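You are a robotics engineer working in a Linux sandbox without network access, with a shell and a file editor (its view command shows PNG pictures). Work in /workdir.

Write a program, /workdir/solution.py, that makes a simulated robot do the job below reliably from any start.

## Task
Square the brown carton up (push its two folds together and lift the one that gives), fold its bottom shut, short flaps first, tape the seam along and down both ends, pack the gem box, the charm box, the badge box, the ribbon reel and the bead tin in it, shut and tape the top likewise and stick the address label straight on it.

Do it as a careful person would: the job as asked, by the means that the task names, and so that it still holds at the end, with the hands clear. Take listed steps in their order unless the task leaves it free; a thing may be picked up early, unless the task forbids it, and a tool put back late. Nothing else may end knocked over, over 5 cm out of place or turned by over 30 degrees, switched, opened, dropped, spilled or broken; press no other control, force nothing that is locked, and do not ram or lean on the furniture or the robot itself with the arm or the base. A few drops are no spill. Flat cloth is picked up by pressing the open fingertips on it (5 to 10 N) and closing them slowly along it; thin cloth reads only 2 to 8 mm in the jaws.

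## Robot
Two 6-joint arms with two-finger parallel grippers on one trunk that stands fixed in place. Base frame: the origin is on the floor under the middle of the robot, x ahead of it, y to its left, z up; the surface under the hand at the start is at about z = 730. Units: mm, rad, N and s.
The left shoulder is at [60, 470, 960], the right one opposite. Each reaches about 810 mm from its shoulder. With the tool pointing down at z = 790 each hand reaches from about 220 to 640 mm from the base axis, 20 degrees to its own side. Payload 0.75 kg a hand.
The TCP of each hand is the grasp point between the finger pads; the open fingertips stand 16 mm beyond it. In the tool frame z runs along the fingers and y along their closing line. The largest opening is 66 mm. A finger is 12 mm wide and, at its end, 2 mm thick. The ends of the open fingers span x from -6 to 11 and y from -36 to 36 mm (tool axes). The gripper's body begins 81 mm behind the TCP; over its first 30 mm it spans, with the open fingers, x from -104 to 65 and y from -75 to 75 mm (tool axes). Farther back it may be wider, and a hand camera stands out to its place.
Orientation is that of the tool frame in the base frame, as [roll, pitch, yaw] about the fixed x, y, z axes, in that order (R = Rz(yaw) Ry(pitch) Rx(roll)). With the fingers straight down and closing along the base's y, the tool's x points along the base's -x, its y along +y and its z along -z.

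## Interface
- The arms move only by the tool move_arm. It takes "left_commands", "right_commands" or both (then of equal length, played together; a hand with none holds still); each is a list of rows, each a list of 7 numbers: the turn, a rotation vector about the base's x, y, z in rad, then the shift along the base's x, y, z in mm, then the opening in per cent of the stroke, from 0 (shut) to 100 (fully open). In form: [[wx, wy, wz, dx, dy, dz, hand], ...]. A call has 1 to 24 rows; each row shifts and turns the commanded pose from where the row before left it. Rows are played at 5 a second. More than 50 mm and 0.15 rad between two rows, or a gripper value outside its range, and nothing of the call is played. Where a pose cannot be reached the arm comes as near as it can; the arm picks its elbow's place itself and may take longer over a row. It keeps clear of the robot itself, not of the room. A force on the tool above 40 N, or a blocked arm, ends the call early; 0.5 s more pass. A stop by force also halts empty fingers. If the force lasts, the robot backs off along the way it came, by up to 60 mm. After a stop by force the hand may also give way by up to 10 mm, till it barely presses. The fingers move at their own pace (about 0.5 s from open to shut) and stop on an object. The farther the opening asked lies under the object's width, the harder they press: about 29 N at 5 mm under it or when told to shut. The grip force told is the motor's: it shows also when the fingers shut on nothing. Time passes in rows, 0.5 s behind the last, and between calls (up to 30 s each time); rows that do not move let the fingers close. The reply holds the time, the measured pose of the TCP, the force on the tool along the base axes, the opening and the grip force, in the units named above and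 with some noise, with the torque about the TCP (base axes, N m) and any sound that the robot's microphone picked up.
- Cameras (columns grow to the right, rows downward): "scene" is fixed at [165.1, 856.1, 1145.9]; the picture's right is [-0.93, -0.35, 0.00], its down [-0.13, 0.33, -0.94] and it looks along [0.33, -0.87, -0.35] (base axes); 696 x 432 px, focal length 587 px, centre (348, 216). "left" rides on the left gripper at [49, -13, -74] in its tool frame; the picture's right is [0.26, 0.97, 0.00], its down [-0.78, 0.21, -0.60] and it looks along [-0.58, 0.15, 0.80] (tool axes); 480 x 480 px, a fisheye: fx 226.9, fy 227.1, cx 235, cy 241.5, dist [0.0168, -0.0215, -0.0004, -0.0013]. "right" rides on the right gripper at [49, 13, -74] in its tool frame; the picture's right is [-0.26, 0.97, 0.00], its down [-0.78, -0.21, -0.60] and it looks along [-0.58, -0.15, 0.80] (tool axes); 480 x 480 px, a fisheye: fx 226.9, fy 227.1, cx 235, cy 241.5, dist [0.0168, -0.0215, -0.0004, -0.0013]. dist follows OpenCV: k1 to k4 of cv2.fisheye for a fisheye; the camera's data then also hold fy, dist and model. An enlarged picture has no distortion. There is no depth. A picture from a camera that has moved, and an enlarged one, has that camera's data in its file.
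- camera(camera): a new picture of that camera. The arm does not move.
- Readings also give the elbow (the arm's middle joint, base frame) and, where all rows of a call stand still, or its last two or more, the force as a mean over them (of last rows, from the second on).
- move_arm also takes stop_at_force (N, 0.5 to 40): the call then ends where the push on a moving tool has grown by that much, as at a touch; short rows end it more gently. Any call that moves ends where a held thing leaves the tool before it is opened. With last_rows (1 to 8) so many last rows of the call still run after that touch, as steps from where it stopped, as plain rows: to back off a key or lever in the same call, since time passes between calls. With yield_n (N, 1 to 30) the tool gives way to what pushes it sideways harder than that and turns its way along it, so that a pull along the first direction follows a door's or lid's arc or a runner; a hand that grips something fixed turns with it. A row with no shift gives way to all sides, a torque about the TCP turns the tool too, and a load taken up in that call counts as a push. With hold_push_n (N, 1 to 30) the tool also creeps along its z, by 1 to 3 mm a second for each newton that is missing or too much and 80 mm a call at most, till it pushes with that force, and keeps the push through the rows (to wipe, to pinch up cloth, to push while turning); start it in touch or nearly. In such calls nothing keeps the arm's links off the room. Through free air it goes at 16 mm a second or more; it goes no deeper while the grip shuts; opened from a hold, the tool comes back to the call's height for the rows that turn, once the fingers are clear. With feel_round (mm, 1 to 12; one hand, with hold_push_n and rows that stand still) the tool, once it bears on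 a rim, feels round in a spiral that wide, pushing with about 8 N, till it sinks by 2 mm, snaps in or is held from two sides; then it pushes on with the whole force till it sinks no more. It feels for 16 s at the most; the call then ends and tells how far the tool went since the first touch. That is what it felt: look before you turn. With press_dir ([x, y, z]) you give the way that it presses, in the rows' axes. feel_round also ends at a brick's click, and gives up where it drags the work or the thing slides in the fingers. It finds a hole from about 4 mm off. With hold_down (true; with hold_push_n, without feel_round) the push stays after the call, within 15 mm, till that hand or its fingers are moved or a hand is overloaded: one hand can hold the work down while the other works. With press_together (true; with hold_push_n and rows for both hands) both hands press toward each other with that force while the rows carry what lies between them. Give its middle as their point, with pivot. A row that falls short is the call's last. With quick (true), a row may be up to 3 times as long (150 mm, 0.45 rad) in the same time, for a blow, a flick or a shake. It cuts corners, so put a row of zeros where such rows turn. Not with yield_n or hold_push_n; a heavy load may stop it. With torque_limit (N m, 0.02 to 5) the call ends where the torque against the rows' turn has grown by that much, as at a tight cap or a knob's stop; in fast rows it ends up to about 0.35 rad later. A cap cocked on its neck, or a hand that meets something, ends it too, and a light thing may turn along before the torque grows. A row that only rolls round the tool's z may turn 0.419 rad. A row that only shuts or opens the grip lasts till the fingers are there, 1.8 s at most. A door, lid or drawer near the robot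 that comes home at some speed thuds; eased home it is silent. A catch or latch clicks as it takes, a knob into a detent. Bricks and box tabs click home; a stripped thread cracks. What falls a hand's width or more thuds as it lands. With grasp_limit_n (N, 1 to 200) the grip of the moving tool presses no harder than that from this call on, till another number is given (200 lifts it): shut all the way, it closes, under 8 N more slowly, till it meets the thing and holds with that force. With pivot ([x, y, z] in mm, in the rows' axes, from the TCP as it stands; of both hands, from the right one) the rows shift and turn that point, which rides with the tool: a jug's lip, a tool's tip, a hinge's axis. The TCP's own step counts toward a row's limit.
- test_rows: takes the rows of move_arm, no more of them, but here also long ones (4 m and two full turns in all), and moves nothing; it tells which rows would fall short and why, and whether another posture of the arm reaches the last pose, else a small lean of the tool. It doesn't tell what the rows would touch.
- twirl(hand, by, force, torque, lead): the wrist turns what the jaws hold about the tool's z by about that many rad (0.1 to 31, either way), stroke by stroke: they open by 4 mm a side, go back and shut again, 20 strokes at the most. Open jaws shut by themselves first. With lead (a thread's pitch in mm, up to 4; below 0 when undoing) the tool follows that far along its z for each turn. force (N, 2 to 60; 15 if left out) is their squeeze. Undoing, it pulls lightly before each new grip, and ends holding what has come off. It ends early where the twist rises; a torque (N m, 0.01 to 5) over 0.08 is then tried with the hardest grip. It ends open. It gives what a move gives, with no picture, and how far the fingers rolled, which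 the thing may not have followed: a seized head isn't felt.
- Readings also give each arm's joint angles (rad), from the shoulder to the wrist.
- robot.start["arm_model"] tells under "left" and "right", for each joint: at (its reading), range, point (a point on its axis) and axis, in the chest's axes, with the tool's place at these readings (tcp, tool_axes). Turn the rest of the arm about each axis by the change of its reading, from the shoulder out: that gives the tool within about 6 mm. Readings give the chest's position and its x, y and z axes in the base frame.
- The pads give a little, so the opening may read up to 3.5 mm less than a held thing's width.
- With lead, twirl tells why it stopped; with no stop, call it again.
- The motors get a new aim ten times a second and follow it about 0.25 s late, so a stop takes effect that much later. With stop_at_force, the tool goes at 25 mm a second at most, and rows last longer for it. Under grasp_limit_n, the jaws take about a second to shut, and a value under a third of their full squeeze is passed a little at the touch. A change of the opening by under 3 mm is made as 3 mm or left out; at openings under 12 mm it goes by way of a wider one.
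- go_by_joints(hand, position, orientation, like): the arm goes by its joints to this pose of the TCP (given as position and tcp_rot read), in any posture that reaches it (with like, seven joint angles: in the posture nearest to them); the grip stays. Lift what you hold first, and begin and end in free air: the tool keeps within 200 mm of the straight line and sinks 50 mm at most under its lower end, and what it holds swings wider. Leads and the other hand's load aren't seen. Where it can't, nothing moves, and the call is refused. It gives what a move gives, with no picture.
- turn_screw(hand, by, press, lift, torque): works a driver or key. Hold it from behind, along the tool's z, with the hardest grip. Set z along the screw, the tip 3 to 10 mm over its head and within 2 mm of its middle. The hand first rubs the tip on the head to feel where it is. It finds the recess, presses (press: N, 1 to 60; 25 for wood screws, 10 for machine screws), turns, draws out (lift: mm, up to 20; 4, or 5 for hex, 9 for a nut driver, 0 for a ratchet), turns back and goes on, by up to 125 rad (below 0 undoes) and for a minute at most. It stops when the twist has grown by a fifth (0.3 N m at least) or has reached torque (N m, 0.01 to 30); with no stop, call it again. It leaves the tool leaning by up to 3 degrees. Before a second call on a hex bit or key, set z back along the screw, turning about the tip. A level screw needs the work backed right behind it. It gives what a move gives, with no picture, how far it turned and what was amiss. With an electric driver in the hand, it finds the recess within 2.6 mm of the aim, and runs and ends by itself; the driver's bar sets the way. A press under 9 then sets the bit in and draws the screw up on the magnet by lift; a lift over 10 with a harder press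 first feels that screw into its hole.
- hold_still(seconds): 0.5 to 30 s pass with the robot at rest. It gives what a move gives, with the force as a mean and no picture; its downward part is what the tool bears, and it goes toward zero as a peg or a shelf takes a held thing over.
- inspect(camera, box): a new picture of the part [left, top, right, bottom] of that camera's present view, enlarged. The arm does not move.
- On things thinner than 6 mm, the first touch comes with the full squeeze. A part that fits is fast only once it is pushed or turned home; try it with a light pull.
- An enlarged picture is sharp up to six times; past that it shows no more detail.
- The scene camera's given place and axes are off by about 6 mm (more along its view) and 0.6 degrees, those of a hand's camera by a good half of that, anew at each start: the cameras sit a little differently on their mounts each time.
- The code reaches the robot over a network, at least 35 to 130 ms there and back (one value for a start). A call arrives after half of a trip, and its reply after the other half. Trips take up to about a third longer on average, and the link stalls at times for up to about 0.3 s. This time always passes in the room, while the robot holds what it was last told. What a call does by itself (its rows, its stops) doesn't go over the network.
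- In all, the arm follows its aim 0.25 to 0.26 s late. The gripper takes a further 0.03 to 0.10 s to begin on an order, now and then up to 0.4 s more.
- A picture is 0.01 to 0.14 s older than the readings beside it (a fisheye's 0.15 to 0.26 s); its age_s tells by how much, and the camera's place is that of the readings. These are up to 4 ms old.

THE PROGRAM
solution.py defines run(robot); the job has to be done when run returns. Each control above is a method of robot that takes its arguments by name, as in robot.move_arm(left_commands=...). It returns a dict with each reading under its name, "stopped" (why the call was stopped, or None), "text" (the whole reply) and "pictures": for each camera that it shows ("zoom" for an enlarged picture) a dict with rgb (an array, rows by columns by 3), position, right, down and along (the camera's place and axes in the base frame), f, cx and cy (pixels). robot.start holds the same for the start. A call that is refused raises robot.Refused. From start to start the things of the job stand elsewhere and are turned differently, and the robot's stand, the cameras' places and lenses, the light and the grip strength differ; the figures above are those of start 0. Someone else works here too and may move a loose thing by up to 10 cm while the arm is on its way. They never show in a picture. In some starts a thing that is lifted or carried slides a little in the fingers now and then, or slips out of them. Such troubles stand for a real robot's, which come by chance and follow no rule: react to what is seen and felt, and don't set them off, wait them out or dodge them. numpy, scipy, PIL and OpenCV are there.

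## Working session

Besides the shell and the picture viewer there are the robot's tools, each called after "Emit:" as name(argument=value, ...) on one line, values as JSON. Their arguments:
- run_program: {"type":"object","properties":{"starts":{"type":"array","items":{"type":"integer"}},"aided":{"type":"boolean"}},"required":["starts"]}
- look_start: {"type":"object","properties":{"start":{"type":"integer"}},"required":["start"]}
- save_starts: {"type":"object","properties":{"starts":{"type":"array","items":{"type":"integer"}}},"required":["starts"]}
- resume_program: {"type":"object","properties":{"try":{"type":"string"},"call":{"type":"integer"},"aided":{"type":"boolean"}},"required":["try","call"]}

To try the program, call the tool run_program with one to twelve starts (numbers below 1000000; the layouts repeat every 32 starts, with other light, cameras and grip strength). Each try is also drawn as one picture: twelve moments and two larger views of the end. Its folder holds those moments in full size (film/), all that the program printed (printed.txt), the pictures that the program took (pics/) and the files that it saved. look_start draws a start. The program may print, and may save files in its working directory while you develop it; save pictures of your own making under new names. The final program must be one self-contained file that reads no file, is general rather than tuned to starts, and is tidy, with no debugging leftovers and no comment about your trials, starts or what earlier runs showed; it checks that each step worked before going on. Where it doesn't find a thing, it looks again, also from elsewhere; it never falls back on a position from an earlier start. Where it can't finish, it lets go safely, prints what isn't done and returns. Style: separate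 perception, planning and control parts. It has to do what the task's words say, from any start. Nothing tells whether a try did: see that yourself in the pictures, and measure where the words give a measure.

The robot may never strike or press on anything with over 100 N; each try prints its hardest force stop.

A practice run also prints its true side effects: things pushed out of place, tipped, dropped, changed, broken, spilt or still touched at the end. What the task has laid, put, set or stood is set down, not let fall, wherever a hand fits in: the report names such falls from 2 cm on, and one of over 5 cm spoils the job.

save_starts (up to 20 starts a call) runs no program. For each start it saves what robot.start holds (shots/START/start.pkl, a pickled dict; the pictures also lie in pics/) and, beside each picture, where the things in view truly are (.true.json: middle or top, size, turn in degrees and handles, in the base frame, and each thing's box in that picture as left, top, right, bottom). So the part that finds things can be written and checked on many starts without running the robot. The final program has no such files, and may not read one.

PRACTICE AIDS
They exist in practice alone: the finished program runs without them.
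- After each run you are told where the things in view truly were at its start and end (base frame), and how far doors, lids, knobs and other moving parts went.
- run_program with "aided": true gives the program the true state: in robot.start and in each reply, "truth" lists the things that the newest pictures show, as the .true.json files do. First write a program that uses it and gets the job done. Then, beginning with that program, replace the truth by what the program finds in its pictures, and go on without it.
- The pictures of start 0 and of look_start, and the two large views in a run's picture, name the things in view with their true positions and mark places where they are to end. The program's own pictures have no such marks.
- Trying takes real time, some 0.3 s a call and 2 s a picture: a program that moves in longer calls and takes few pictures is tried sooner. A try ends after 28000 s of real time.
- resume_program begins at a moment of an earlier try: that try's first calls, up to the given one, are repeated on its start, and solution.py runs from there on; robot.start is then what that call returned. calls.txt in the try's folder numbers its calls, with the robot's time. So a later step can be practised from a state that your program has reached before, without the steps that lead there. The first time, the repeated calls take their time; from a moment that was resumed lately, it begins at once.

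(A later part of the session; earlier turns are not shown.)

```bash
cd /workdir; cat src/k_ctl.py src/m_crew.py
```

```text
# ---------------------------------------------------------------- control
STIFFNESS = vec(60, 300, 250, 40, 50, 10)
FRICTION_PLAY = vec(4, 12, 6, 2.5, 2.5, 4.5) * 1e-3


def floats(*parts):
    return [float(x) for part in parts for x in np.ravel(part)]


class Arm:
    """One arm: how its readings err, where it is to be, and what it was last told (exactly so if `in_step`)."""
    idle, holds, in_step, way_out = True, None, False, None

    def __init__(self, side, rig):
        self.side, self.rig = side, rig
        self.offsets, self.camera, self.white = np.zeros(6), None, None
        self.grip = 100.0
        self.load, self.weight = np.zeros((0, 3)), 0.0
        self.bias = np.zeros(6)
        self.assume(self.read)

    @property
    def read(self):
        r = self.rig.reply
        return pose(Rotation.from_euler('xyz', r[self.side + '_tcp_rot']).as_matrix(), r[self.side + '_position'])

    @property
    def q(self):
        told = np.delete(self.rig.reply[self.side + '_joint angles'], 2)
        q = joints_for(self.side, self.read, told)
        return told if q is None or np.abs(q - told).max() > 0.03 else q

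    @property
    def at(self):
        """Where the tool truly is."""
        return chain(self.side, self.q + self.offsets)[0]

    @property
    def goal(self):
        return chain(self.side, self.aim + self.offsets)[0]

    @property
    def lag(self):
        return self.at[:3, 3] - self.goal[:3, 3]

    @property
    def width(self):
        return self.rig.reply[self.side + '_width']

    @property
    def busy(self):
        return self.holds is not None or self.push.any()

    @property
    def points(self):
        """Points on the hand and on what it holds, in the tool's axes."""
        return np.vstack([hand_points(self.width), self.load])

    def place(self, view):
        """Put a view of this arm's camera where that camera truly was."""
        view.tool, view.on_tool, view.white = chain(self.side, view.q + self.offsets)[0], self.camera, self.white
        view.T = view.tool @ self.camera

    def assume(self, commanded):
        """Start anew from the measured posture, with this as the pose last commanded."""
        self.aim = self.q
        self.commanded = commanded
        sent = joints_for(self.side, commanded, self.aim)
        self.sent = self.aim if sent is None else sent
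        self.way, self.push = np.zeros(6), np.zeros(3)

    def give(self, q, force):
        """How far the soft joints must be told ahead to bear the arm's weight and to push with a force."""
        T, pts, axes = chain(self.side, q)
        torque = np.einsum('ij,ij->i', axes, np.cross((T[:3, 3] - pts) / 1000, force + self.weight * UP))
        out = np.cross(axes[1], UP) / 1000
        hand = pts[3] + 0.3 * (T[:3, 3] - pts[3])
        return torque / STIFFNESS - vec(0, 0.04 * (hand - pts[1]) @ out, 0.03 * (hand - pts[2]) @ out, 0, 0, 0)

    def order(self, q, force):
        """The joint angles to command so that the readings come to q."""
        self.way = np.clip(self.way + (q - self.aim) / 0.002, -1, 1)
        self.aim, self.push = q, force
        return q + self.bias + self.way * FRICTION_PLAY + self.give(q, force)


class Rig:
    """Moves the arms in true poses and takes pictures."""

    def __init__(self, robot):
        self.robot, self.reply = robot, robot.start
        self.arm = {s: Arm(s, self) for s in SIDE}

    def _play(self, orders):
        """Command lists of joint angles."""
        poses = {s: [self.arm[s].commanded] for s in orders}
        for row in zip(*orders.values()):
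            ends = {s: chain(s, q)[0] for s, q in zip(orders, row)}
            n = max(1, *(math.ceil(max(d / 49, a / 0.145)) for d, a in (gap(poses[s][-1], ends[s]) for s in orders)))
            for s in orders:
                poses[s] += [blend(poses[s][-1], ends[s], (i + 1) / n) for i in range(n)]
        for first in range(0, len(next(iter(poses.values()))) - 1, 24):
            part = {s: p[first:first + 25] for s, p in poses.items()}
            rows = {s + '_commands': [floats(rotvec(B[:3, :3] @ A[:3, :3].T), B[:3, 3] - A[:3, 3], self.arm[s].grip)
                                      for A, B in zip(p, p[1:])] for s, p in part.items()}
            self.reply = self.robot.move_arm(**rows)
            text = self.reply['text']
            short = [max(float(d), 50 * float(a)) for d, a in re.findall(r'short by ([\d.]+) mm and ([\d.]+) rad', text)]
            if self.reply['stopped'] or ('out of reach' in text and max(short, default=99) > 7):
                self._broke_off(part)
                raise Slipped('the grip was lost') if 'left the tool' in text else Stuck('a move ended early')
            for s in orders:
                self.arm[s].commanded = part[s][-1]
                self.arm[s].in_step &= not short
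        for s in orders:
            self.arm[s].sent = orders[s][-1]

    def _broke_off(self, part):
        for s, arm in self.arm.items():
            arm.in_step = False
            if 'measured one' in self.reply['text']:
                arm.assume(arm.read)
            elif s in part:
                passed = between(part[s][:1] + part[s], 2.0, 0.01)
                arm.assume(min(passed, key=lambda T: np.dot(gap(T, arm.read), (1, 30))))

    def move(self, left=None, right=None, grip=None, push=None, step=35.0, turn=0.11):
        """Lead the tools along straight lines through poses; at the end they push with the forces given."""
        paths = {s: p if isinstance(p, list) else [p] for s, p in zip(SIDE, (left, right)) if p is not None}
        dense = {s: [self.arm[s].goal] for s in paths}
        for ends in zip(*paths.values()):
            starts = [p[-1] for p in dense.values()]
            n = max(1, *(math.ceil(max(d / step, a / turn)) for d, a in map(gap, starts, ends)))
            for s, A, B in zip(paths, starts, ends):
                dense[s] += [blend(A, B, (i + 1) / n) for i in range(n)]
        postures_ = {}
        for s in paths:
            arm = self.arm[s]
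            postures_[s], least = follow(s, dense[s][1:], arm.aim + arm.offsets)
            if least < -0.15:
                raise Stuck('the %s hand cannot reach its place' % s)
        orders = {}
        for s, qs in postures_.items():
            arm = self.arm[s]
            forces = np.linspace(arm.push, np.array((push or {}).get(s, (0, 0, 0)), float), len(qs) + 1)[1:]
            orders[s] = [arm.order(q - arm.offsets, f) for q, f in zip(qs, forces)]
        for s, opening in (grip or {}).items():
            self.arm[s].grip = 100 * min(opening / STROKE, 1.0)
        self._play(orders)

    def settle(self, *sides, within=1.0):
        """Make up for what the tools still lack of their goals, in free air."""
        for _ in range(3):
            orders = {}
            for s in sides:
                arm = self.arm[s]
                d, a = gap(arm.at, arm.goal)
                if d > within or a > 0.012 * within:
                    lack = arm.aim - arm.q
                    arm.bias = arm.sent - arm.q - arm.way * FRICTION_PLAY - arm.give(arm.aim, arm.push)
                    arm.way = np.where(np.abs(lack) > 0.001, np.sign(lack), arm.way)
                    orders[s] = [arm.order(arm.aim, arm.push)] * 2
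            if not orders:
                return
            self._play(orders)

    def fingers(self, **openings):
        for s, opening in openings.items():
            self.arm[s].grip = 100 * min(opening / STROKE, 1.0)
        self._play({s: [self.arm[s].sent] * 3 for s in openings})

    def wait(self, seconds):
        self.reply = self.robot.hold_still(seconds=seconds)

    def jump(self, side, q):
        """Go to a posture close by with the robot's own joint move, which can pass a straight wrist."""
        arm = self.arm[side]
        sent = q + arm.give(q, np.zeros(3))
        T = chain(side, sent)[0]
        self.reply = self.robot.go_by_joints(
            hand=side, position=floats(T[:3, 3]), like=floats(np.insert(sent, 2, 0)),
            orientation=floats(Rotation.from_matrix(T[:3, :3]).as_euler('xyz')))
        arm.assume(T)
        arm.aim, arm.sent, arm.in_step = q, sent, True

    def swing(self, side, stops, pace=1.0):
        """Turn the joints evenly from one true posture to the next."""
        arm, orders = self.arm[side], []
        arm.bias = np.zeros(6)
        if not arm.in_step:
            with contextlib.suppress(self.robot.Refused):
                self.jump(side, arm.aim)

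        def leg(b):
            a = arm.aim
            fine = [chain(side, q)[0] for q in np.linspace(a, b, 11)]
            n = max(np.abs(b - a).max() / 0.2, *(10 * max(d / 44, w / 0.135) for d, w in map(gap, fine, fine[1:])))
            return [arm.order(q, np.zeros(3)) for q in np.linspace(a, b, math.ceil(n / pace + 1e-6) + 1)[1:]]

        for q in stops:
            q = q - arm.offsets
            if q[4] * arm.aim[4] < 0:
                before, after = (arm.aim + q) / 2, (arm.aim + q) / 2
                before[4], after[4] = 0.3 * np.sign(arm.aim[4]), 0.3 * np.sign(q[4])
                self._play({side: orders + leg(before)})
                self.jump(side, after)
                orders = []
            orders += leg(q)
        self._play({side: orders})
        if np.abs(arm.q - arm.aim).max() > 0.8:
            arm.assume(arm.commanded)
            raise Stuck('the %s arm took another posture' % side)

    def look(self, side):
        arm = self.arm[side]
        self.wait(0.5)
        view = View(self.robot.camera(camera=side)['pictures'][side])
        view.side, view.q, view.opening, view.on_tool = side, arm.q, arm.width, inv(arm.read) @ view.T
        if arm.camera is not None:
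            arm.place(view)
        return view


# ---------------------------------------------------------------- control: getting about and looking
# where the camera stands, what it looks at, and its roll: for the left hand, and mirrored for the right
SURVEY = (((380, 370, 1080), (470, 360), 0), ((400, 530, 1060), (470, 540), 0), ((500, 330, 1060), (590, 330), 0), ((440, 120, 1010), (400, 0), -45),
          ((380, 90, 1080), (450, 30), 0), ((540, 70, 950), (650, -50), 75), ((220, 0, 1090), (600, 150), 45),
          ((270, 100, 1070), (750, 200), 105), ((240, 180, 1030), (600, -100), 15), ((230, 470, 1120), (450, 100), -45),
          ((530, 460, 950), (500, -50), 45), ((270, 490, 990), (550, 150), 30), ((230, 450, 1050), (550, 150), 90))
CARTON_OUTLOOKS = (('left', 340, 50, 20), ('right', 340, 50, -20))


class Crew(Rig):
    """The two arms among the things on the table."""

    def __init__(self, robot):
        super().__init__(robot)
        self.world = World()

    def obstacles(self, side, *without):
        mate = self.arm[other(side)]
        carried = [s.moved(mate.at @ mate.held) for s in mate.holds.own_solids()] if mate.holds else []
        return self.world.solids(*without) + [self.world.top, forearm(mate.side, mate.q + mate.offsets), *hand_solids(mate.at), *carried]

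    def go(self, side, q, *without):
        arm = self.arm[side]
        self.swing(side, route(side, arm.aim + arm.offsets, q, self.obstacles(side, *without), arm.points))

    def fly(self, side, *path):
        """Bring a hand to the beginning of a path, in a posture from which it can follow the rest."""
        arm = self.arm[side]
        q, least = best_posture(side, path, arm.aim + arm.offsets)
        if q is None:
            raise Stuck('the %s hand cannot reach its place' % side)
        mate = self.arm[other(side)]
        if mate.idle and clearance(swept(path, arm.points), hand_solids(mate.at)) < 30:
            self.rest(mate.side)
        self.go(side, q)
        arm.idle, arm.way_out = False, None

    def rest(self, side):
        arm = self.arm[side]
        if np.abs(arm.aim + arm.offsets - REST)[:3].max() > 0.05:
            self.go(side, np.r_[REST[:3], arm.aim[3], 0.5 * np.sign(arm.aim[4]), arm.aim[5]])
        arm.idle = True

    def look(self, side):
        view = super().look(side)
        if self.arm[side].camera is not None:
            view.screens = [self.world.aisle] + hand_solids(self.arm[other(side)].at)
        return view

    def look_at(self, side, target, distance, rise, turn=0.0):
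        arm = self.arm[side]
        arm.grip = arm.grip if arm.holds else 100.0
        self.fly(side, outlook(side, target, distance, rise, turn, self.obstacles(side), arm.points))
        arm.idle = True
        return self.look(side)

    def survey(self):
        """Look the table over, learn from that how the arms and cameras truly stand, and find everything."""
        self.wait(1.0)
        self.go('left', REST)
        views = []
        for side in ('right', 'left'):
            mirror = vec(1, SIDE[side], 1)
            for eye, target, roll in SURVEY:
                self.go(side, joints_for(side, aimed(side, eye * mirror, (*target, 750) * mirror, roll * SIDE[side]), REST))
                views.append(self.look(side))
            self.go(side, REST)
        found, marks, rays = calibrate(views)
        if rays < 500:
            raise Stuck('the cameras see too little to be calibrated')
        for side, arm in self.arm.items():
            arm.offsets, arm.camera = found[side]
            arm.white = table_white([v for v in views if v.side == side])
        for v in views:
            self.arm[v.side].place(v)
        world = self.world
        world.table, world.edge, world.board = TABLE, table_edge(views), board_solid(marks)
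        missing = [thing for thing in world.loose if not sighted(thing, views, world)]
        for thing in missing:
            self.seek(thing)
        world.table = np.median([thing.x[3] for thing in world.loose])
        for thing in world.loose:
            thing.x[3] = (thing.x[3] + world.table) / 2

    def seek(self, thing):
        """Look for a thing all over the table, with the hands that are free."""
        views = []
        places = [(self.world.edge + x, y) for y in range(-540, 541, 180) for x in (110, 290)]
        for place in sorted([*places, thing.hint], key=lambda p: np.linalg.norm(np.subtract(p, thing.hint))):
            side = 'left' if place[1] >= 0 else 'right'
            if not self.arm[side].busy:
                views.append(self.look_at(side, vec(*place, TABLE), 330, 65))
                if sighted(thing, views[-4:], self.world):
                    return
        raise Stuck('the %s is nowhere to be seen' % thing.name)

    def find(self, thing, *outlooks):
        """Look at a thing from some outlooks (hand, distance, rise, turn) till it is seen where it was expected."""
        for _ in range(4):
            thing.x[3], expected = self.world.table, thing.centre
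            views = [self.look_at(side, expected, *outlook_) for side, *outlook_ in outlooks]
            if not sighted(thing, views, self.world):
                self.seek(thing)
            elif np.linalg.norm(thing.centre - expected) < 0.25 * thing.size:
                thing.doubts, thing.sure = (), True
                return views
        raise Stuck('the %s cannot be made out' % thing.name)

    def find_carton(self):
        """The carton, looked at anew unless nothing has happened to it since the last time."""
        carton = self.world.carton
        if not carton.sure:
            self.find(carton, *((other(s) if self.arm[s].holds else s, *rest) for s, *rest in CARTON_OUTLOOKS))
        return carton

    def update(self, thing, *views):
        """Make sure that a thing is still about where it was; tells how far it has moved."""
        expected = thing.centre
        if not sighted(thing, views, self.world, False):
            raise Stuck('the %s is not where it was' % thing.name)
        return np.linalg.norm(thing.centre - expected)

    def hold(self, side, thing, held, taken_at, weight=0.0):
        """Take note that a hand holds a thing, and of the pose in which it can put it back."""
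        arm = self.arm[side]
        arm.holds, arm.held, arm.taken_at, arm.weight = thing, held, taken_at, weight
        arm.load, thing.in_hand = apply(held, points_of(thing.own_solids())), True

    def let_go(self, side, T=None):
        arm = self.arm[side]
        if T is not None:
            arm.holds.put(T)
        arm.holds.in_hand = False
        arm.holds, arm.load, arm.weight = None, np.zeros((0, 3)), 0.0

    def in_hand(self, side, thing, held):
        """See how a thing sits in a hand."""
        if self.arm[side].width < 10:
            raise Stuck('the %s has slipped out' % thing.name)
        return seen_in_hand(thing, super().look(side), held)

    def put_back(self, side):
        arm = self.arm[side]
        place = arm.taken_at
        self.fly(side, above(place, 120), place)
        self.move(**{side: above(place, 2)}, step=15)
        self.fingers(**{side: STROKE})
        self.let_go(side)
        self.move(**{side: [drawn_back(above(place, 2), 20), above(drawn_back(place, 20), 80)]}, step=15)

    def back_off(self, sides):
        """Take some hands off the work, with what they hold put back."""
        self.world.carton.sure = False
        for side in sides:
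            arm = self.arm[side]
            if arm.holds is self.world.label:
                return
            if arm.holds and arm.width < 10:
                self.let_go(side)
            if not arm.holds:
                with contextlib.suppress(Stuck):
                    self.fingers(**{side: min(arm.width + 15, STROKE)})
        for side in sides:
            arm = self.arm[side]
            if not arm.idle:
                ways = arm.way_out, above(drawn_back(arm.goal, 40), 70), above(arm.goal, 40), drawn_back(arm.goal, 60)
                for way_out in (way for way in ways if way is not None):
                    with contextlib.suppress(Stuck):
                        self.move(**{side: way_out}, step=15)
                        break
        for side in sorted(sides, key=lambda s: self.arm[s].busy):
            with contextlib.suppress(Stuck, self.robot.Refused):
                if self.arm[side].holds:
                    self.put_back(side)
                self.rest(side)

    def clear_away(self):
        """Leave both hands empty and away from the work."""
        for side, arm in self.arm.items():
            with contextlib.suppress(Stuck, self.robot.Refused):
                if arm.holds:
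                    self.put_back(side)
                self.rest(side)

    def height(self, side, T):
        """How much higher the fingertips are than in the pose T."""
        tips = np.vstack(finger_points(self.arm[side].width))
        return apply(self.arm[side].at, tips)[:, 2].min() - apply(T, tips)[:, 2].min()

    def touch(self, side, T):
        """Set the fingertips down on what lies under the pose T; tells how much higher than there it is."""
        self.move(**{side: above(T, 12)})
        self.move(**{side: above(T, 9)})
        self.settle(side)
        self.move(**{side: above(T, -3)}, step=3)
        return self.height(side, T)
```

```bash
cd /workdir; cat src/c_cam.py src/d_cal.py src/e_see.py
```

```text
# ---------------------------------------------------------------- perception: pictures
# hue and saturation beside the grey table, leeway of the hue, and the most saturation as a multiple
COLOURS = {'brown': (32, 0.28, 7, 1.8), 'orange': (30, 0.54, 8, 9), 'red': (3, 0.65, 6, 9), 'yellow': (55, 0.5, 6, 9),
           'purple': (-85, 0.3, 18, 9), 'pink': (-17, 0.15, 15, 3.8), 'teal': (176, 0.3, 18, 9)}


class View:
    """A picture with its camera: projects points and casts rays. Edges before or behind its `screens` are not to be seen."""
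    screens = ()

    def __init__(self, pic, T=None):
        self.pic = pic
        self.rgb = np.ascontiguousarray(pic['rgb'])
        self.h, self.w = self.rgb.shape[:2]
        self.f = vec(pic['f'], pic.get('fy', pic['f']))
        self.c = vec(pic['cx'], pic['cy'])
        self.dist = np.asarray(pic['dist'], float) if pic.get('model') == 'fisheye' else None
        if T is None:
            u, _, vt = np.linalg.svd(np.column_stack([pic['right'], pic['down'], pic['along']]))
            T = pose(u @ vt, pic['position'])
        self.T, self.tints = T, {}

    def moved(self, T):
        return View(self.pic, T)

    @property
    def eye(self):
        return self.T[:3, 3]

    def _bent(self, t):
        k, t2 = self.dist, t * t
        return t * (1 + t2 * (k[0] + t2 * (k[1] + t2 * (k[2] + t2 * k[3]))))

    def pixel_of(self, p):
        """Pixels of points given in the camera's own axes."""
        if self.dist is None:
            return p[..., :2] / np.maximum(p[..., 2:], 1e-3) * self.f + self.c - 0.5
        r = np.maximum(np.hypot(p[..., 0], p[..., 1]), 1e-9)
        t = np.minimum(np.arctan2(r, p[..., 2]), 1.45)
        return p[..., :2] * (self._bent(t) / r)[..., None] * self.f + self.c - 0.5

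    def project(self, pts):
        return self.pixel_of((np.asarray(pts, float) - self.eye) @ self.T[:3, :3])

    def own_rays(self, px):
        m = (np.asarray(px, float) + 0.5 - self.c) / self.f
        if self.dist is None:
            d = np.concatenate([m, np.ones_like(m[..., :1])], -1)
            return d / np.linalg.norm(d, axis=-1, keepdims=True)
        r = np.maximum(np.linalg.norm(m, axis=-1), 1e-9)
        grid = np.linspace(0, 1.45, 300)
        t = np.interp(r, self._bent(grid), grid)
        return np.concatenate([m * (np.sin(t) / r)[..., None], np.cos(t)[..., None]], -1)

    def rays(self, px):
        return self.own_rays(px) @ self.T[:3, :3].T

    def on_plane(self, px, point, normal=UP):
        d = self.rays(px)
        point = vec(0, 0, point) if np.isscalar(point) else point
        return self.eye + d * (((point - self.eye) @ normal) / (d @ normal))[..., None]

    def flattened(self, T, xs, ys):
        """The picture as it falls on the x-y plane of the pose T, and the pixel that each place comes from."""
        X, Y = np.meshgrid(xs, ys, indexing='ij')
        px = self.project(apply(T, np.dstack([X, Y, np.zeros_like(X)]))).astype(np.float32)
        return cv2.remap(self.rgb, px, None, cv2.INTER_CUBIC), px

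    def free(self):
        """1 where the picture shows the room, 0 at its rim and on the camera's own hand."""
        mask = np.zeros((self.h, self.w), np.uint8)
        cv2.circle(mask, tuple(np.round(self.c).astype(int).tolist()), 226, 1, -1)
        mask[390:] = 0
        own = self.moved(self.on_tool)
        for finger in finger_points(self.opening):
            px = np.vstack([own.project(finger), own.project(finger[-4:]) + (0, 200)])
            cv2.fillConvexPoly(mask, cv2.convexHull(px.astype(np.int32)), 0)
        return cv2.erode(mask, np.ones((13, 13))).astype(np.float32)

    def colours(self):
        """Brightness, and the colour as a complex number: its angle is the hue, its size the saturation."""
        r, g, b = cv2.split(cv2.GaussianBlur(self.rgb.astype(np.float32), (0, 0), 0.6) / self.white.astype(np.float32))
        total = r + g + b + 30
        return (r + g + b) / 3, (2 * r - g - b + 1.732j * (g - b)).astype(np.complex64) / total

    def tint(self, name):
        """How much each pixel has of a colour, from 0 to 1."""
        if name not in self.tints:
            bright, colour = self.colours
            if name == 'white':
                plain = cv2.morphologyEx(bright, cv2.MORPH_CLOSE, np.ones((5, 5)))
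                tint = plain / np.percentile(plain[self.free > 0], 97) * np.clip(1.2 - 3 * np.abs(colour), 0, 1)
            else:
                hue, saturation, leeway, most = COLOURS[name]
                c = colour * np.exp(-1j * math.radians(hue)) / saturation
                astray = np.abs(c.imag) - 0.1 - sn(leeway) * c.real
                tint = np.clip(c.real, 0, 3) * np.clip(1 - 5 * astray, 0, 1) * np.clip(4 * (most - c.real), 0, 1)
                if name == 'orange':
                    tint = np.clip(2.5 * tint - 1.5, 0, 1)
            self.tints[name] = tint.astype(np.float32)
        return self.tints[name]


def sample(image, px):
    px = np.asarray(px, np.float32)
    flat = px.reshape(-1, 2)
    padded = np.vstack([flat, np.zeros((-len(flat) % 1024 or 1024, 2), np.float32)]).reshape(-1, 1024, 2)
    values = cv2.remap(image, padded, None, cv2.INTER_LINEAR).reshape(padded.shape[0] * 1024, -1)[:len(flat)]
    return values.reshape(px.shape[:-1] + image.shape[2:])


def find_edges(image, px, normals, reach):
    """How far along its normal from each pixel the image falls most steeply, and by how much it falls."""
    t = np.arange(-math.ceil(reach) - 2, math.ceil(reach) + 2.1, 0.5)
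    profile = sample(image, px[:, None] + t[:, None] * normals[:, None])
    fall = ndimage.convolve1d(profile, vec(-1, -2, -2, 0, 2, 2, 1) / 5, axis=1)[:, 3:-3]
    t = t[3:-3]
    k = np.clip((fall * (1 - 0.3 * (t / t[-1]) ** 2)).argmax(1), 1, len(t) - 2)
    a, b, c = (fall[np.arange(len(k)), k + d] for d in (-1, 0, 1))
    peak = (b >= a - 0.02 * np.abs(b)) & (b >= c - 0.02 * np.abs(b))
    return t[k] + 0.25 * np.clip((a - c) / np.minimum(a - 2 * b + c, -1e-9), -2, 2), b * peak


# ---------------------------------------------------------------- perception: the arms' own errors
MATCH_PLANES = ((shift(0, 0, 755), np.arange(230, 760, 1.25), np.arange(-660, 660, 1.25)),
                (pose(ry(-60), (680, 0, TABLE)), np.arange(-80, 380, 1.25), np.arange(-420, 420, 1.25)))


def features(view, plane):
    """Places on the plane, pixels and descriptors of the marks in a picture."""
    flat, px = view.flattened(*plane)
    usable = cv2.remap(view.free, px, None, cv2.INTER_NEAREST)
    grey = cv2.cvtColor(flat, cv2.COLOR_RGB2GRAY)
    sift = cv2.SIFT_create(700, contrastThreshold=0.02, enable_precise_upscale=True)
    marks = {(round(k.pt[0]), round(k.pt[1])): k for k in sift.detect(grey, usable.astype(np.uint8)) if k.size < 20}
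    for k in marks.values():
        k.angle = 0
    marks, descriptors = sift.compute(grey, list(marks.values()))
    if len(marks) < 3:
        return None
    at = np.array([k.pt for k in marks])
    return at * 1.25, sample(px, at), descriptors


def matches(a, b):
    square = lambda m: (m ** 2).sum(1)
    d = np.sqrt(np.maximum(square(a[2])[:, None] + square(b[2]) - 2 * a[2] @ b[2].T, 0))
    d[np.linalg.norm(a[0][:, None] - b[0], axis=2) > 150] = 1e3
    i = np.arange(len(d))
    first, second = np.argsort(d, 1)[:, :2].T
    good = (d[i, first] < np.minimum(0.7 * d[i, second], 230)) & (d.argmin(0)[first] == i)
    return i[good], first[good]


def finger_edges(views):
    """Points on the outlines of the open fingertips, with the pixels and normals at which they are seen."""
    image = np.mean([cv2.cvtColor(v.rgb, cv2.COLOR_RGB2GRAY) for v in views], 0).astype(np.float32)
    view = views[0].moved(views[0].on_tool)
    half = np.mean([v.opening for v in views]) / 2
    lines = (((-4, 0, 16), (7, 0, 16)), ((7, 2, 16), (10.3, 9, 0)), ((-4, 0, 16), (-10, 1.4, 0)))
    points, seen, normals = [], [], []
    for sign in (1, -1):
        ends = (np.array(lines) + (0, half, 0)) * (1, sign, 1)
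        pts = np.vstack([a + np.linspace(0.2, 0.8, 7)[:, None] * (b - a) for a, b in ends])
        px = view.project(pts)
        along = np.repeat([unit(b - a) for a, b in view.project(ends)], 7, 0)
        n = along[:, ::-1] * (1, -1)
        n *= np.sign(((px - px.mean(0)) * n).sum(1))[:, None]
        slide = np.zeros(2)
        for reach in (12, 5, 3):
            off = find_edges(-image, px + slide, n, reach)[0]
            found = px + slide + off[:, None] * n
            slide = slide + least_squares(lambda s: n @ s - off, np.zeros(2), loss='cauchy').x
        points, seen, normals = points + [pts], seen + [found], normals + [n]
    return np.vstack(points), np.vstack(seen), np.vstack(normals)


def mount_pose(x):
    return pose(Rotation.from_rotvec(x[:3]).as_matrix(), x[3:])


def calibrate(views):
    """Each arm's joint offsets and its camera's pose on the tool, found so that the rays to the same marks meet; also those marks,
    and how many rays of the poorer camera do meet."""
    own = {s: [v for v in views if v.side == s] for s in SIDE}
    for mine in own.values():
        told = np.array([v.on_tool for v in mine])
        for v in mine:
            v.on_tool = pose(Rotation.from_matrix(told[:, :3, :3]).mean().as_matrix(), told[:, :3, 3].mean(0))
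    tips = {s: finger_edges(own[s]) for s in SIDE}
    pairs, rays = [], []
    for plane in MATCH_PLANES:
        found = [features(v, plane) for v in views]
        for j, i in zip(*np.tril_indices(len(views), -1)):
            if found[i] and found[j] and np.linalg.norm(views[i].eye - views[j].eye) > 40:
                a, b = matches(found[i], found[j])
                pairs += [(i, j)] * len(a)
                rays.append(np.stack([views[i].own_rays(found[i][1][a]), views[j].own_rays(found[j][1][b])], 1))
    pairs, rays = np.array(pairs), np.vstack(rays)
    spread = np.tile([0.05] * 6 + [0.006] * 3 + [3.0] * 3, 2)
    parts = lambda x: dict(zip(SIDE, (x * spread).reshape(2, 12)))

    def cameras(x):
        p = parts(x)
        return np.array([chain(v.side, v.q + p[v.side][:6])[0] @ v.on_tool @ mount_pose(p[v.side][6:]) for v in views])

    def misses(x):
        C = cameras(x)[pairs]
        d = np.einsum('nkij,nkj->nki', C[..., :3, :3], rays)
        across = np.cross((C[:, 1, :3, 3] - C[:, 0, :3, 3])[:, None], d)
        return views[0].f[0] * (across[:, 0] * d[:, 1]).sum(1) / np.sqrt((across ** 2).sum((1, 2)))

    def tip_misses(x):
        return np.concatenate([
            ((own[s][0].moved(own[s][0].on_tool @ mount_pose(p[6:])).project(tips[s][0]) - tips[s][1]) * tips[s][2]).sum(1)
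            for s, p in parts(x).items()])

    crowd = np.unique(pairs, axis=0, return_inverse=True, return_counts=True)
    share = 1 / np.sqrt(1 + crowd[2][crowd[1].ravel()] / 6)
    x = np.zeros(24)
    for scale in np.r_[np.geomspace(15, 0.6, 12), 0.6, 0.6]:
        w = share / np.hypot(scale, misses(x))
        w_tip = 1 / np.hypot(max(scale, 0.7), tip_misses(x))
        x = gauss_newton(lambda x: np.r_[w * misses(x), w_tip * tip_misses(x), x], x, 1e-3)
    meets = np.abs(misses(x)) < 1
    sides = np.array([v.side for v in views])[pairs[meets]]
    found = {s: (p[:6], own[s][0].on_tool @ mount_pose(p[6:])) for s, p in parts(x).items()}
    C = cameras(x)[pairs[meets]]
    d = np.einsum('nkij,nkj->nki', C[..., :3, :3], rays[meets])
    normal = np.cross(d[:, 0], d[:, 1])
    depth = (np.cross(C[:, 1, :3, 3] - C[:, 0, :3, 3], d[:, 1]) * normal).sum(1) / (normal ** 2).sum(1)
    return found, C[:, 0, :3, 3] + depth[:, None] * d[:, 0], min(np.sum(sides == s) for s in SIDE)


# ---------------------------------------------------------------- perception: finding things by their outlines
def table_white(views):
    """The colour of the grey table in one camera, as a gain for each channel."""
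    seen = []
    for v in views:
        flat, px = v.flattened(shift(0, 0, TABLE), np.arange(360, 620, 8.0), np.arange(-400, 420, 8.0))
        seen.append(flat[sample(v.free, px) > 0.5].astype(float))
    rgb = np.vstack(seen)
    rgb = rgb[(rgb.min(1) > 60) & (rgb.max(1) < 240)]
    rgb /= rgb.mean(1, keepdims=True)
    white = np.ones(3)
    for leeway in (0.2, 0.12, 0.07, 0.04):
        white = np.median(rgb[np.abs(rgb - white).max(1) < leeway], 0)
    return white


def mosaic(views, image, z, xs, ys):
    """What the views show of a level plane, each place mostly from the cameras right above it."""
    X, Y = np.meshgrid(xs, ys, indexing='ij')
    pts = np.dstack([X, Y, np.full_like(X, z)])
    total, weight = np.zeros(X.shape), np.full(X.shape, 1e-9)
    for v in views:
        px = v.project(pts)
        w = sample(v.free, px) * ((v.eye[2] - z) / np.linalg.norm(pts - v.eye, axis=2)) ** 8
        total += w * sample(image(v), px)
        weight += w
    return total / weight


def table_edge(views):
    """The x at which the grey top begins."""
    xs = np.arange(205, 460, 2.0)
    grey = lambda v: ((np.abs(v.colours[1]) < 0.1) & (v.colours[0] > 60)).astype(np.float32)
    share = mosaic(views, grey, TABLE, xs, np.arange(-400, 420, 6.0)).mean(1)
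    return xs[ndimage.gaussian_filter1d(share, 2, order=1).argmax()]


def board_solid(marks):
    """The leaning instruction board, from the marks that were seen on it."""
    marks = marks[(marks[:, 0] > 560) & (marks[:, 0] < 950) & (np.abs(marks[:, 2] - TABLE - 160) < 75)]
    if len(marks) < 30:
        return block((0, 300), (-500, 500), (-50, 400), pose(ry(30), (600, 0, TABLE)))
    foot = np.median(marks[:, 0] - math.tan(math.radians(30)) * (marks[:, 2] - TABLE))
    y0, y1 = np.percentile(marks[:, 1], (3, 97))
    return block((-3, 300), (y0 - 60, y1 + 60), (-50, 400), pose(ry(30), (foot, 0, TABLE)))


def outline(view, solids, step):
    """Where a body stands out from what is behind it: for each such point of an edge its solid's number,
    its place in that solid's axes, and the outward normal in the picture."""
    edges = [s.edges(step) for s in solids]
    k = np.repeat(np.arange(len(solids)), [len(p) for p, _ in edges])
    own = np.vstack([p for p, _ in edges])
    pts = np.vstack([apply(s.T, p) for s, (p, _) in zip(solids, edges)])
    rays = pts - view.eye
    aside = np.cross(rays, np.vstack([d @ s.T[:3, :3].T for s, (_, d) in zip(solids, edges)]))
    aside *= (np.linalg.norm(rays, axis=1) / view.f[0] / (np.linalg.norm(aside, axis=1) + 1e-9))[:, None]
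    tests = rays + vec(-0.3, 0.3, -3, 3)[:, None, None] * aside
    hit = np.isfinite(np.min([s.entry(view.eye, tests) for s in solids], 0))
    out = np.where(hit[0], 1, -1)
    px = view.project(pts)
    keep = (hit[0] != hit[1]) & ~np.where(hit[0], hit[3], hit[2]) & (sample(view.free, px) > 0.5)
    for screen in view.screens:
        keep &= np.isinf(screen.entry(view.eye, rays))
    normals = view.project(pts + out[:, None] * aside) - px
    return k[keep], own[keep], (normals / (np.linalg.norm(normals, axis=1, keepdims=True) + 1e-9))[keep]


def placed(solids, k, own):
    T = np.array([s.T for s in solids])[k]
    return np.einsum('nij,nj->ni', T[:, :3, :3], own) + T[:, :3, 3]


class Match:
    """A model laid on pictures: its figures, and the number and share of its outline points that lie on edges."""

    def __init__(self, x, hits, share):
        self.x, self.hits, self.share = x, hits, share


def fit(views, model, x, spread, step=8.0, reaches=(9, 5, 3, 2)):
    """Draw a model onto the edges in some views. model(x) gives solids for each colour; `spread` tells how far
    each figure may be off."""
    x0, spread = np.r_[x, 0.0], np.r_[spread, 0.7]
    x, hits, points = x0, 0, 0
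    for reach in reaches:
        found, parts = [], model(x[:-1])
        for v in views:
            for colour, solids in parts.items():
                k, own, n = outline(v, solids, step)
                if len(k):
                    px = v.project(placed(solids, k, own))
                    off, fall = find_edges(v.tint(colour), px, n, reach)
                    found.append((v, colour, k, own, n, px + off[:, None] * n, fall))
        if not found:
            return Match(x[:-1], 0, 0.0)
        sure = np.clip((np.concatenate([f[-1] for f in found]) - 0.12) / 0.2, 0, 1)

        def misses(x):
            parts = model(x[:-1])
            return x[-1] + np.concatenate([((v.project(placed(parts[colour], k, own)) - seen) * n).sum(1)
                                           for v, colour, k, own, n, seen, _ in found])

        for scale in (reach / 2, reach / 3):
            w = 0.5 * sure / np.hypot(scale, misses(x))
            x = gauss_newton(lambda x: np.r_[w * misses(x), (x - x0) / spread], x, 0.02)
        hits, points = np.sum((np.abs(misses(x)) < 1.5) & (sure > 0.4)), len(sure)
    return Match(x[:-1], hits, hits / points)


def search(views, model, x, span, turns, pitch=7.0):
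    """The likeliest few starts for a fit, with a model's first figures (x, y, yaw) varied."""
    moves = np.arange(-(span // pitch), span // pitch + 1) * pitch
    moves = np.stack(np.meshgrid(moves, moves, [0.0], indexing='ij'), -1)[:, :, 0]
    scores = np.zeros((len(turns), *moves.shape[:2]))
    for v in views:
        blur = max(1.0, 0.6 * pitch * v.f[0] / np.linalg.norm(v.eye - (x[0], x[1], TABLE + 50)))
        soft = {colour: cv2.GaussianBlur(v.tint(colour), (0, 0), blur) for colour in model(x)}
        for i, turn in enumerate(turns):
            for colour, solids in model(np.r_[x[:2], x[2] + turn, x[3:]]).items():
                k, own, n = outline(v, solids, 2.5 * pitch)
                if len(k):
                    px = v.project(placed(solids, k, own) + moves[:, :, None])
                    fall = sample(soft[colour], px - blur * n) - sample(soft[colour], px + blur * n)
                    scores[i] += (fall * sample(v.free, px)).sum(-1)
    peaks = np.argwhere(scores == ndimage.maximum_filter(scores, (3, 5, 5), mode='nearest'))
    peaks = sorted(peaks, key=lambda p: -scores[tuple(p)])[:3]
    return [np.r_[x[:2] + moves[a, b, :2], x[2] + turns[i], x[3:]] for i, a, b in peaks]


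def locate(views, model, x, spread, span, turns, step=8.0, pitch=7.0):
    """Search for a model round a guess, and fit it."""
    starts = search(views, model, np.asarray(x, float), span, turns, pitch)
    return max((fit(views, model, s, spread, step) for s in starts), key=lambda m: m.hits * m.share)


def best_views(views, point, count):
    """Those views that have a point well in sight, near and from above."""
    def merit(v):
        ring = v.project(np.asarray(point) + [(40 * cs(a), 40 * sn(a), 0) for a in range(0, 360, 45)])
        way = v.eye - point
        return sample(v.free, ring).mean() * way[2] / (way @ way)
    ranked = sorted(views, key=merit, reverse=True)[:count]
    return [v for v in ranked if merit(v) >= 0.35 * merit(ranked[0])]


def blobs(views, colour, z, size, xs, ys, board):
    """The places off the board with the most of a colour within a size, the best first."""
    amount = mosaic(views, lambda v: v.tint(colour) ** (4 if colour == 'white' else 1), z, xs, ys)
    amount = ndimage.white_tophat(amount, round(1.3 * size / (xs[1] - xs[0])), mode='nearest')
    amount *= board.distance(np.stack(np.meshgrid(xs, ys, [TABLE], indexing='ij'), -1)[:, :, 0]) > 0
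    amount = ndimage.gaussian_filter(amount, 0.55 * size / (xs[1] - xs[0]), mode='constant')
    peaks = np.argwhere((amount == ndimage.maximum_filter(amount, 9)) & (amount > max(0.01, 0.3 * amount.max())))
    return [vec(xs[i], ys[j], z) for i, j in sorted(peaks, key=lambda p: -amount[tuple(p)])[:4]]


def sighted(thing, views, world, anywhere=True):
    """Find a thing in some views, first where it was last seen; tells whether it is there."""
    step = 2 + thing.size / 25
    good = lambda m: m.share >= thing.share and m.hits >= 20
    found, variants = [], thing.variants()
    if thing.x is not None:
        near = best_views(views, thing.centre, 4)
        found = [fit(near, thing.parts, x, thing.spread(x), step) for x in variants]
    if anywhere and not any(m.share > thing.share + 0.15 for m in found):
        xs, ys = np.arange(world.edge - 20, world.edge + 520, 5), np.arange(-700, 700, 5.0)
        height = world.table + thing.centre_at(variants[0])[2] - variants[0][3]
        for point in blobs(views, thing.colour, height, thing.size, xs, ys, world.board):
            for x in variants:
                x = np.r_[x[:2] + (point - thing.centre_at(x))[:2], x[2], world.table, x[4:]]
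                found.append(locate(best_views(views, point, 4), thing.parts, x, thing.spread(x),
                                    20 + thing.size / 5, thing.turns, step, 4 + thing.size / 40))
    others = [t.centre[:2] for t in world.loose if t.x is not None and t is not thing and not t.in_hand]
    found = [m for m in found if all(np.linalg.norm(thing.centre_at(m.x)[:2] - c) > 0.3 * thing.size for c in others)]
    best = max(found, key=lambda m: (good(m), m.hits * m.share), default=None)
    if best and (good(best) or thing.x is None):
        thing.hint = best.x[:2]
    if best and good(best):
        thing.x, thing.match = best.x, best
    return best is not None and good(best)


def seen_in_hand(thing, view, held):
    """A held thing's pose in the tool's axes, from the pose that it should have."""
    slid = lambda x: pose(ry(x[3]) @ rx(x[4]) @ rz(x[5]), x[:3]) @ held
    model = lambda x: thing.parts_at(view.tool @ slid(x))
    found = [fit([view], model, vec(0, 0, z, turn, 0, 0), (8, 1.5, 8, 10, 2, 2), 3, (16, 10, 5, 3))
             for z, turn in ((0, 0), (0, 12), (0, -12), (10, 0))]
    best = max(found, key=lambda m: m.hits * m.share)
    thing.match = best
    return slid(best.x) if best.share >= 0.5 and best.hits >= 20 else held


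def label_in_hand(label, views, tool, held):
    """The held label's pose in the tool's axes, from the pose that it should have; None if it is not there."""
    grip = shift(label.HELD, 0, 0)
    slid = lambda x: held @ grip @ pose(rz(x[2]), (x[0], x[1], 0)) @ inv(grip)
    model = lambda x: {'white': label.drooping(tool @ slid(x), x[3])}
    found = [fit(views, model, vec(0, 0, turn, droop), (3, 6, 10, 15), 4, (16, 10, 5, 3))
             for turn in (0, -10, 10) for droop in (5, 25)]
    label.match = max(found, key=lambda m: m.hits * m.share)
    return slid(label.match.x) if label.match.share >= 0.4 and label.match.hits >= 15 else None


def label_on_top(label, views, K):
    """The label's place and turn on the top of a carton; None if it is not there."""
    model = lambda x: label.parts_at(on_table(*x))
    match = locate(views, model, vec(*K[:2, 3], yaw_of(K), K[2, 3] + TOP), (10, 10, 10, 2), 70, np.arange(-20, 21, 10), 5)
    L = inv(K) @ on_table(*match.x)
    return (*L[:2, 3], yaw_of(L)) if match.share >= 0.4 and match.hits >= 20 else None


def tape_shown(views, K, depth):
    """For each stretch of the seam and of both ends, down to a depth, how much richer its colour is than that of the
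    card beside it; infinite for one that no view shows."""
    stretches = [((s, 0, TOP), UP) for s in np.linspace(-102, 102, 13)]
    stretches += [((end * (LONG + BOARD), 0, TOP - z), vec(end, 0, 0)) for end in (1, -1) for z in np.arange(16, depth, 10)]
    across = np.outer([(10, 13, 16), (-10, -13, -16), (42, 48, 54), (-42, -48, -54)], (0, 1, 0))
    found = []
    for point, normal in stretches:
        pts, ratios = apply(K, point + across), []
        for v in views:
            px, rays = v.project(pts), pts - v.eye
            hidden = any((s.entry(v.eye, rays) < 1).any() for s in v.screens)
            if not hidden and sample(v.free, px).min() > 0.5 and unit(rays[0]) @ K[:3, :3] @ normal < -0.12:
                rich = np.median(sample(np.abs(v.colours[1]), px).reshape(4, 3), 1)
                ratios.append(rich[:2].min() / max(rich[2:].mean(), 0.05))
        found.append(max(ratios, default=np.inf))
    return np.array(found)
```

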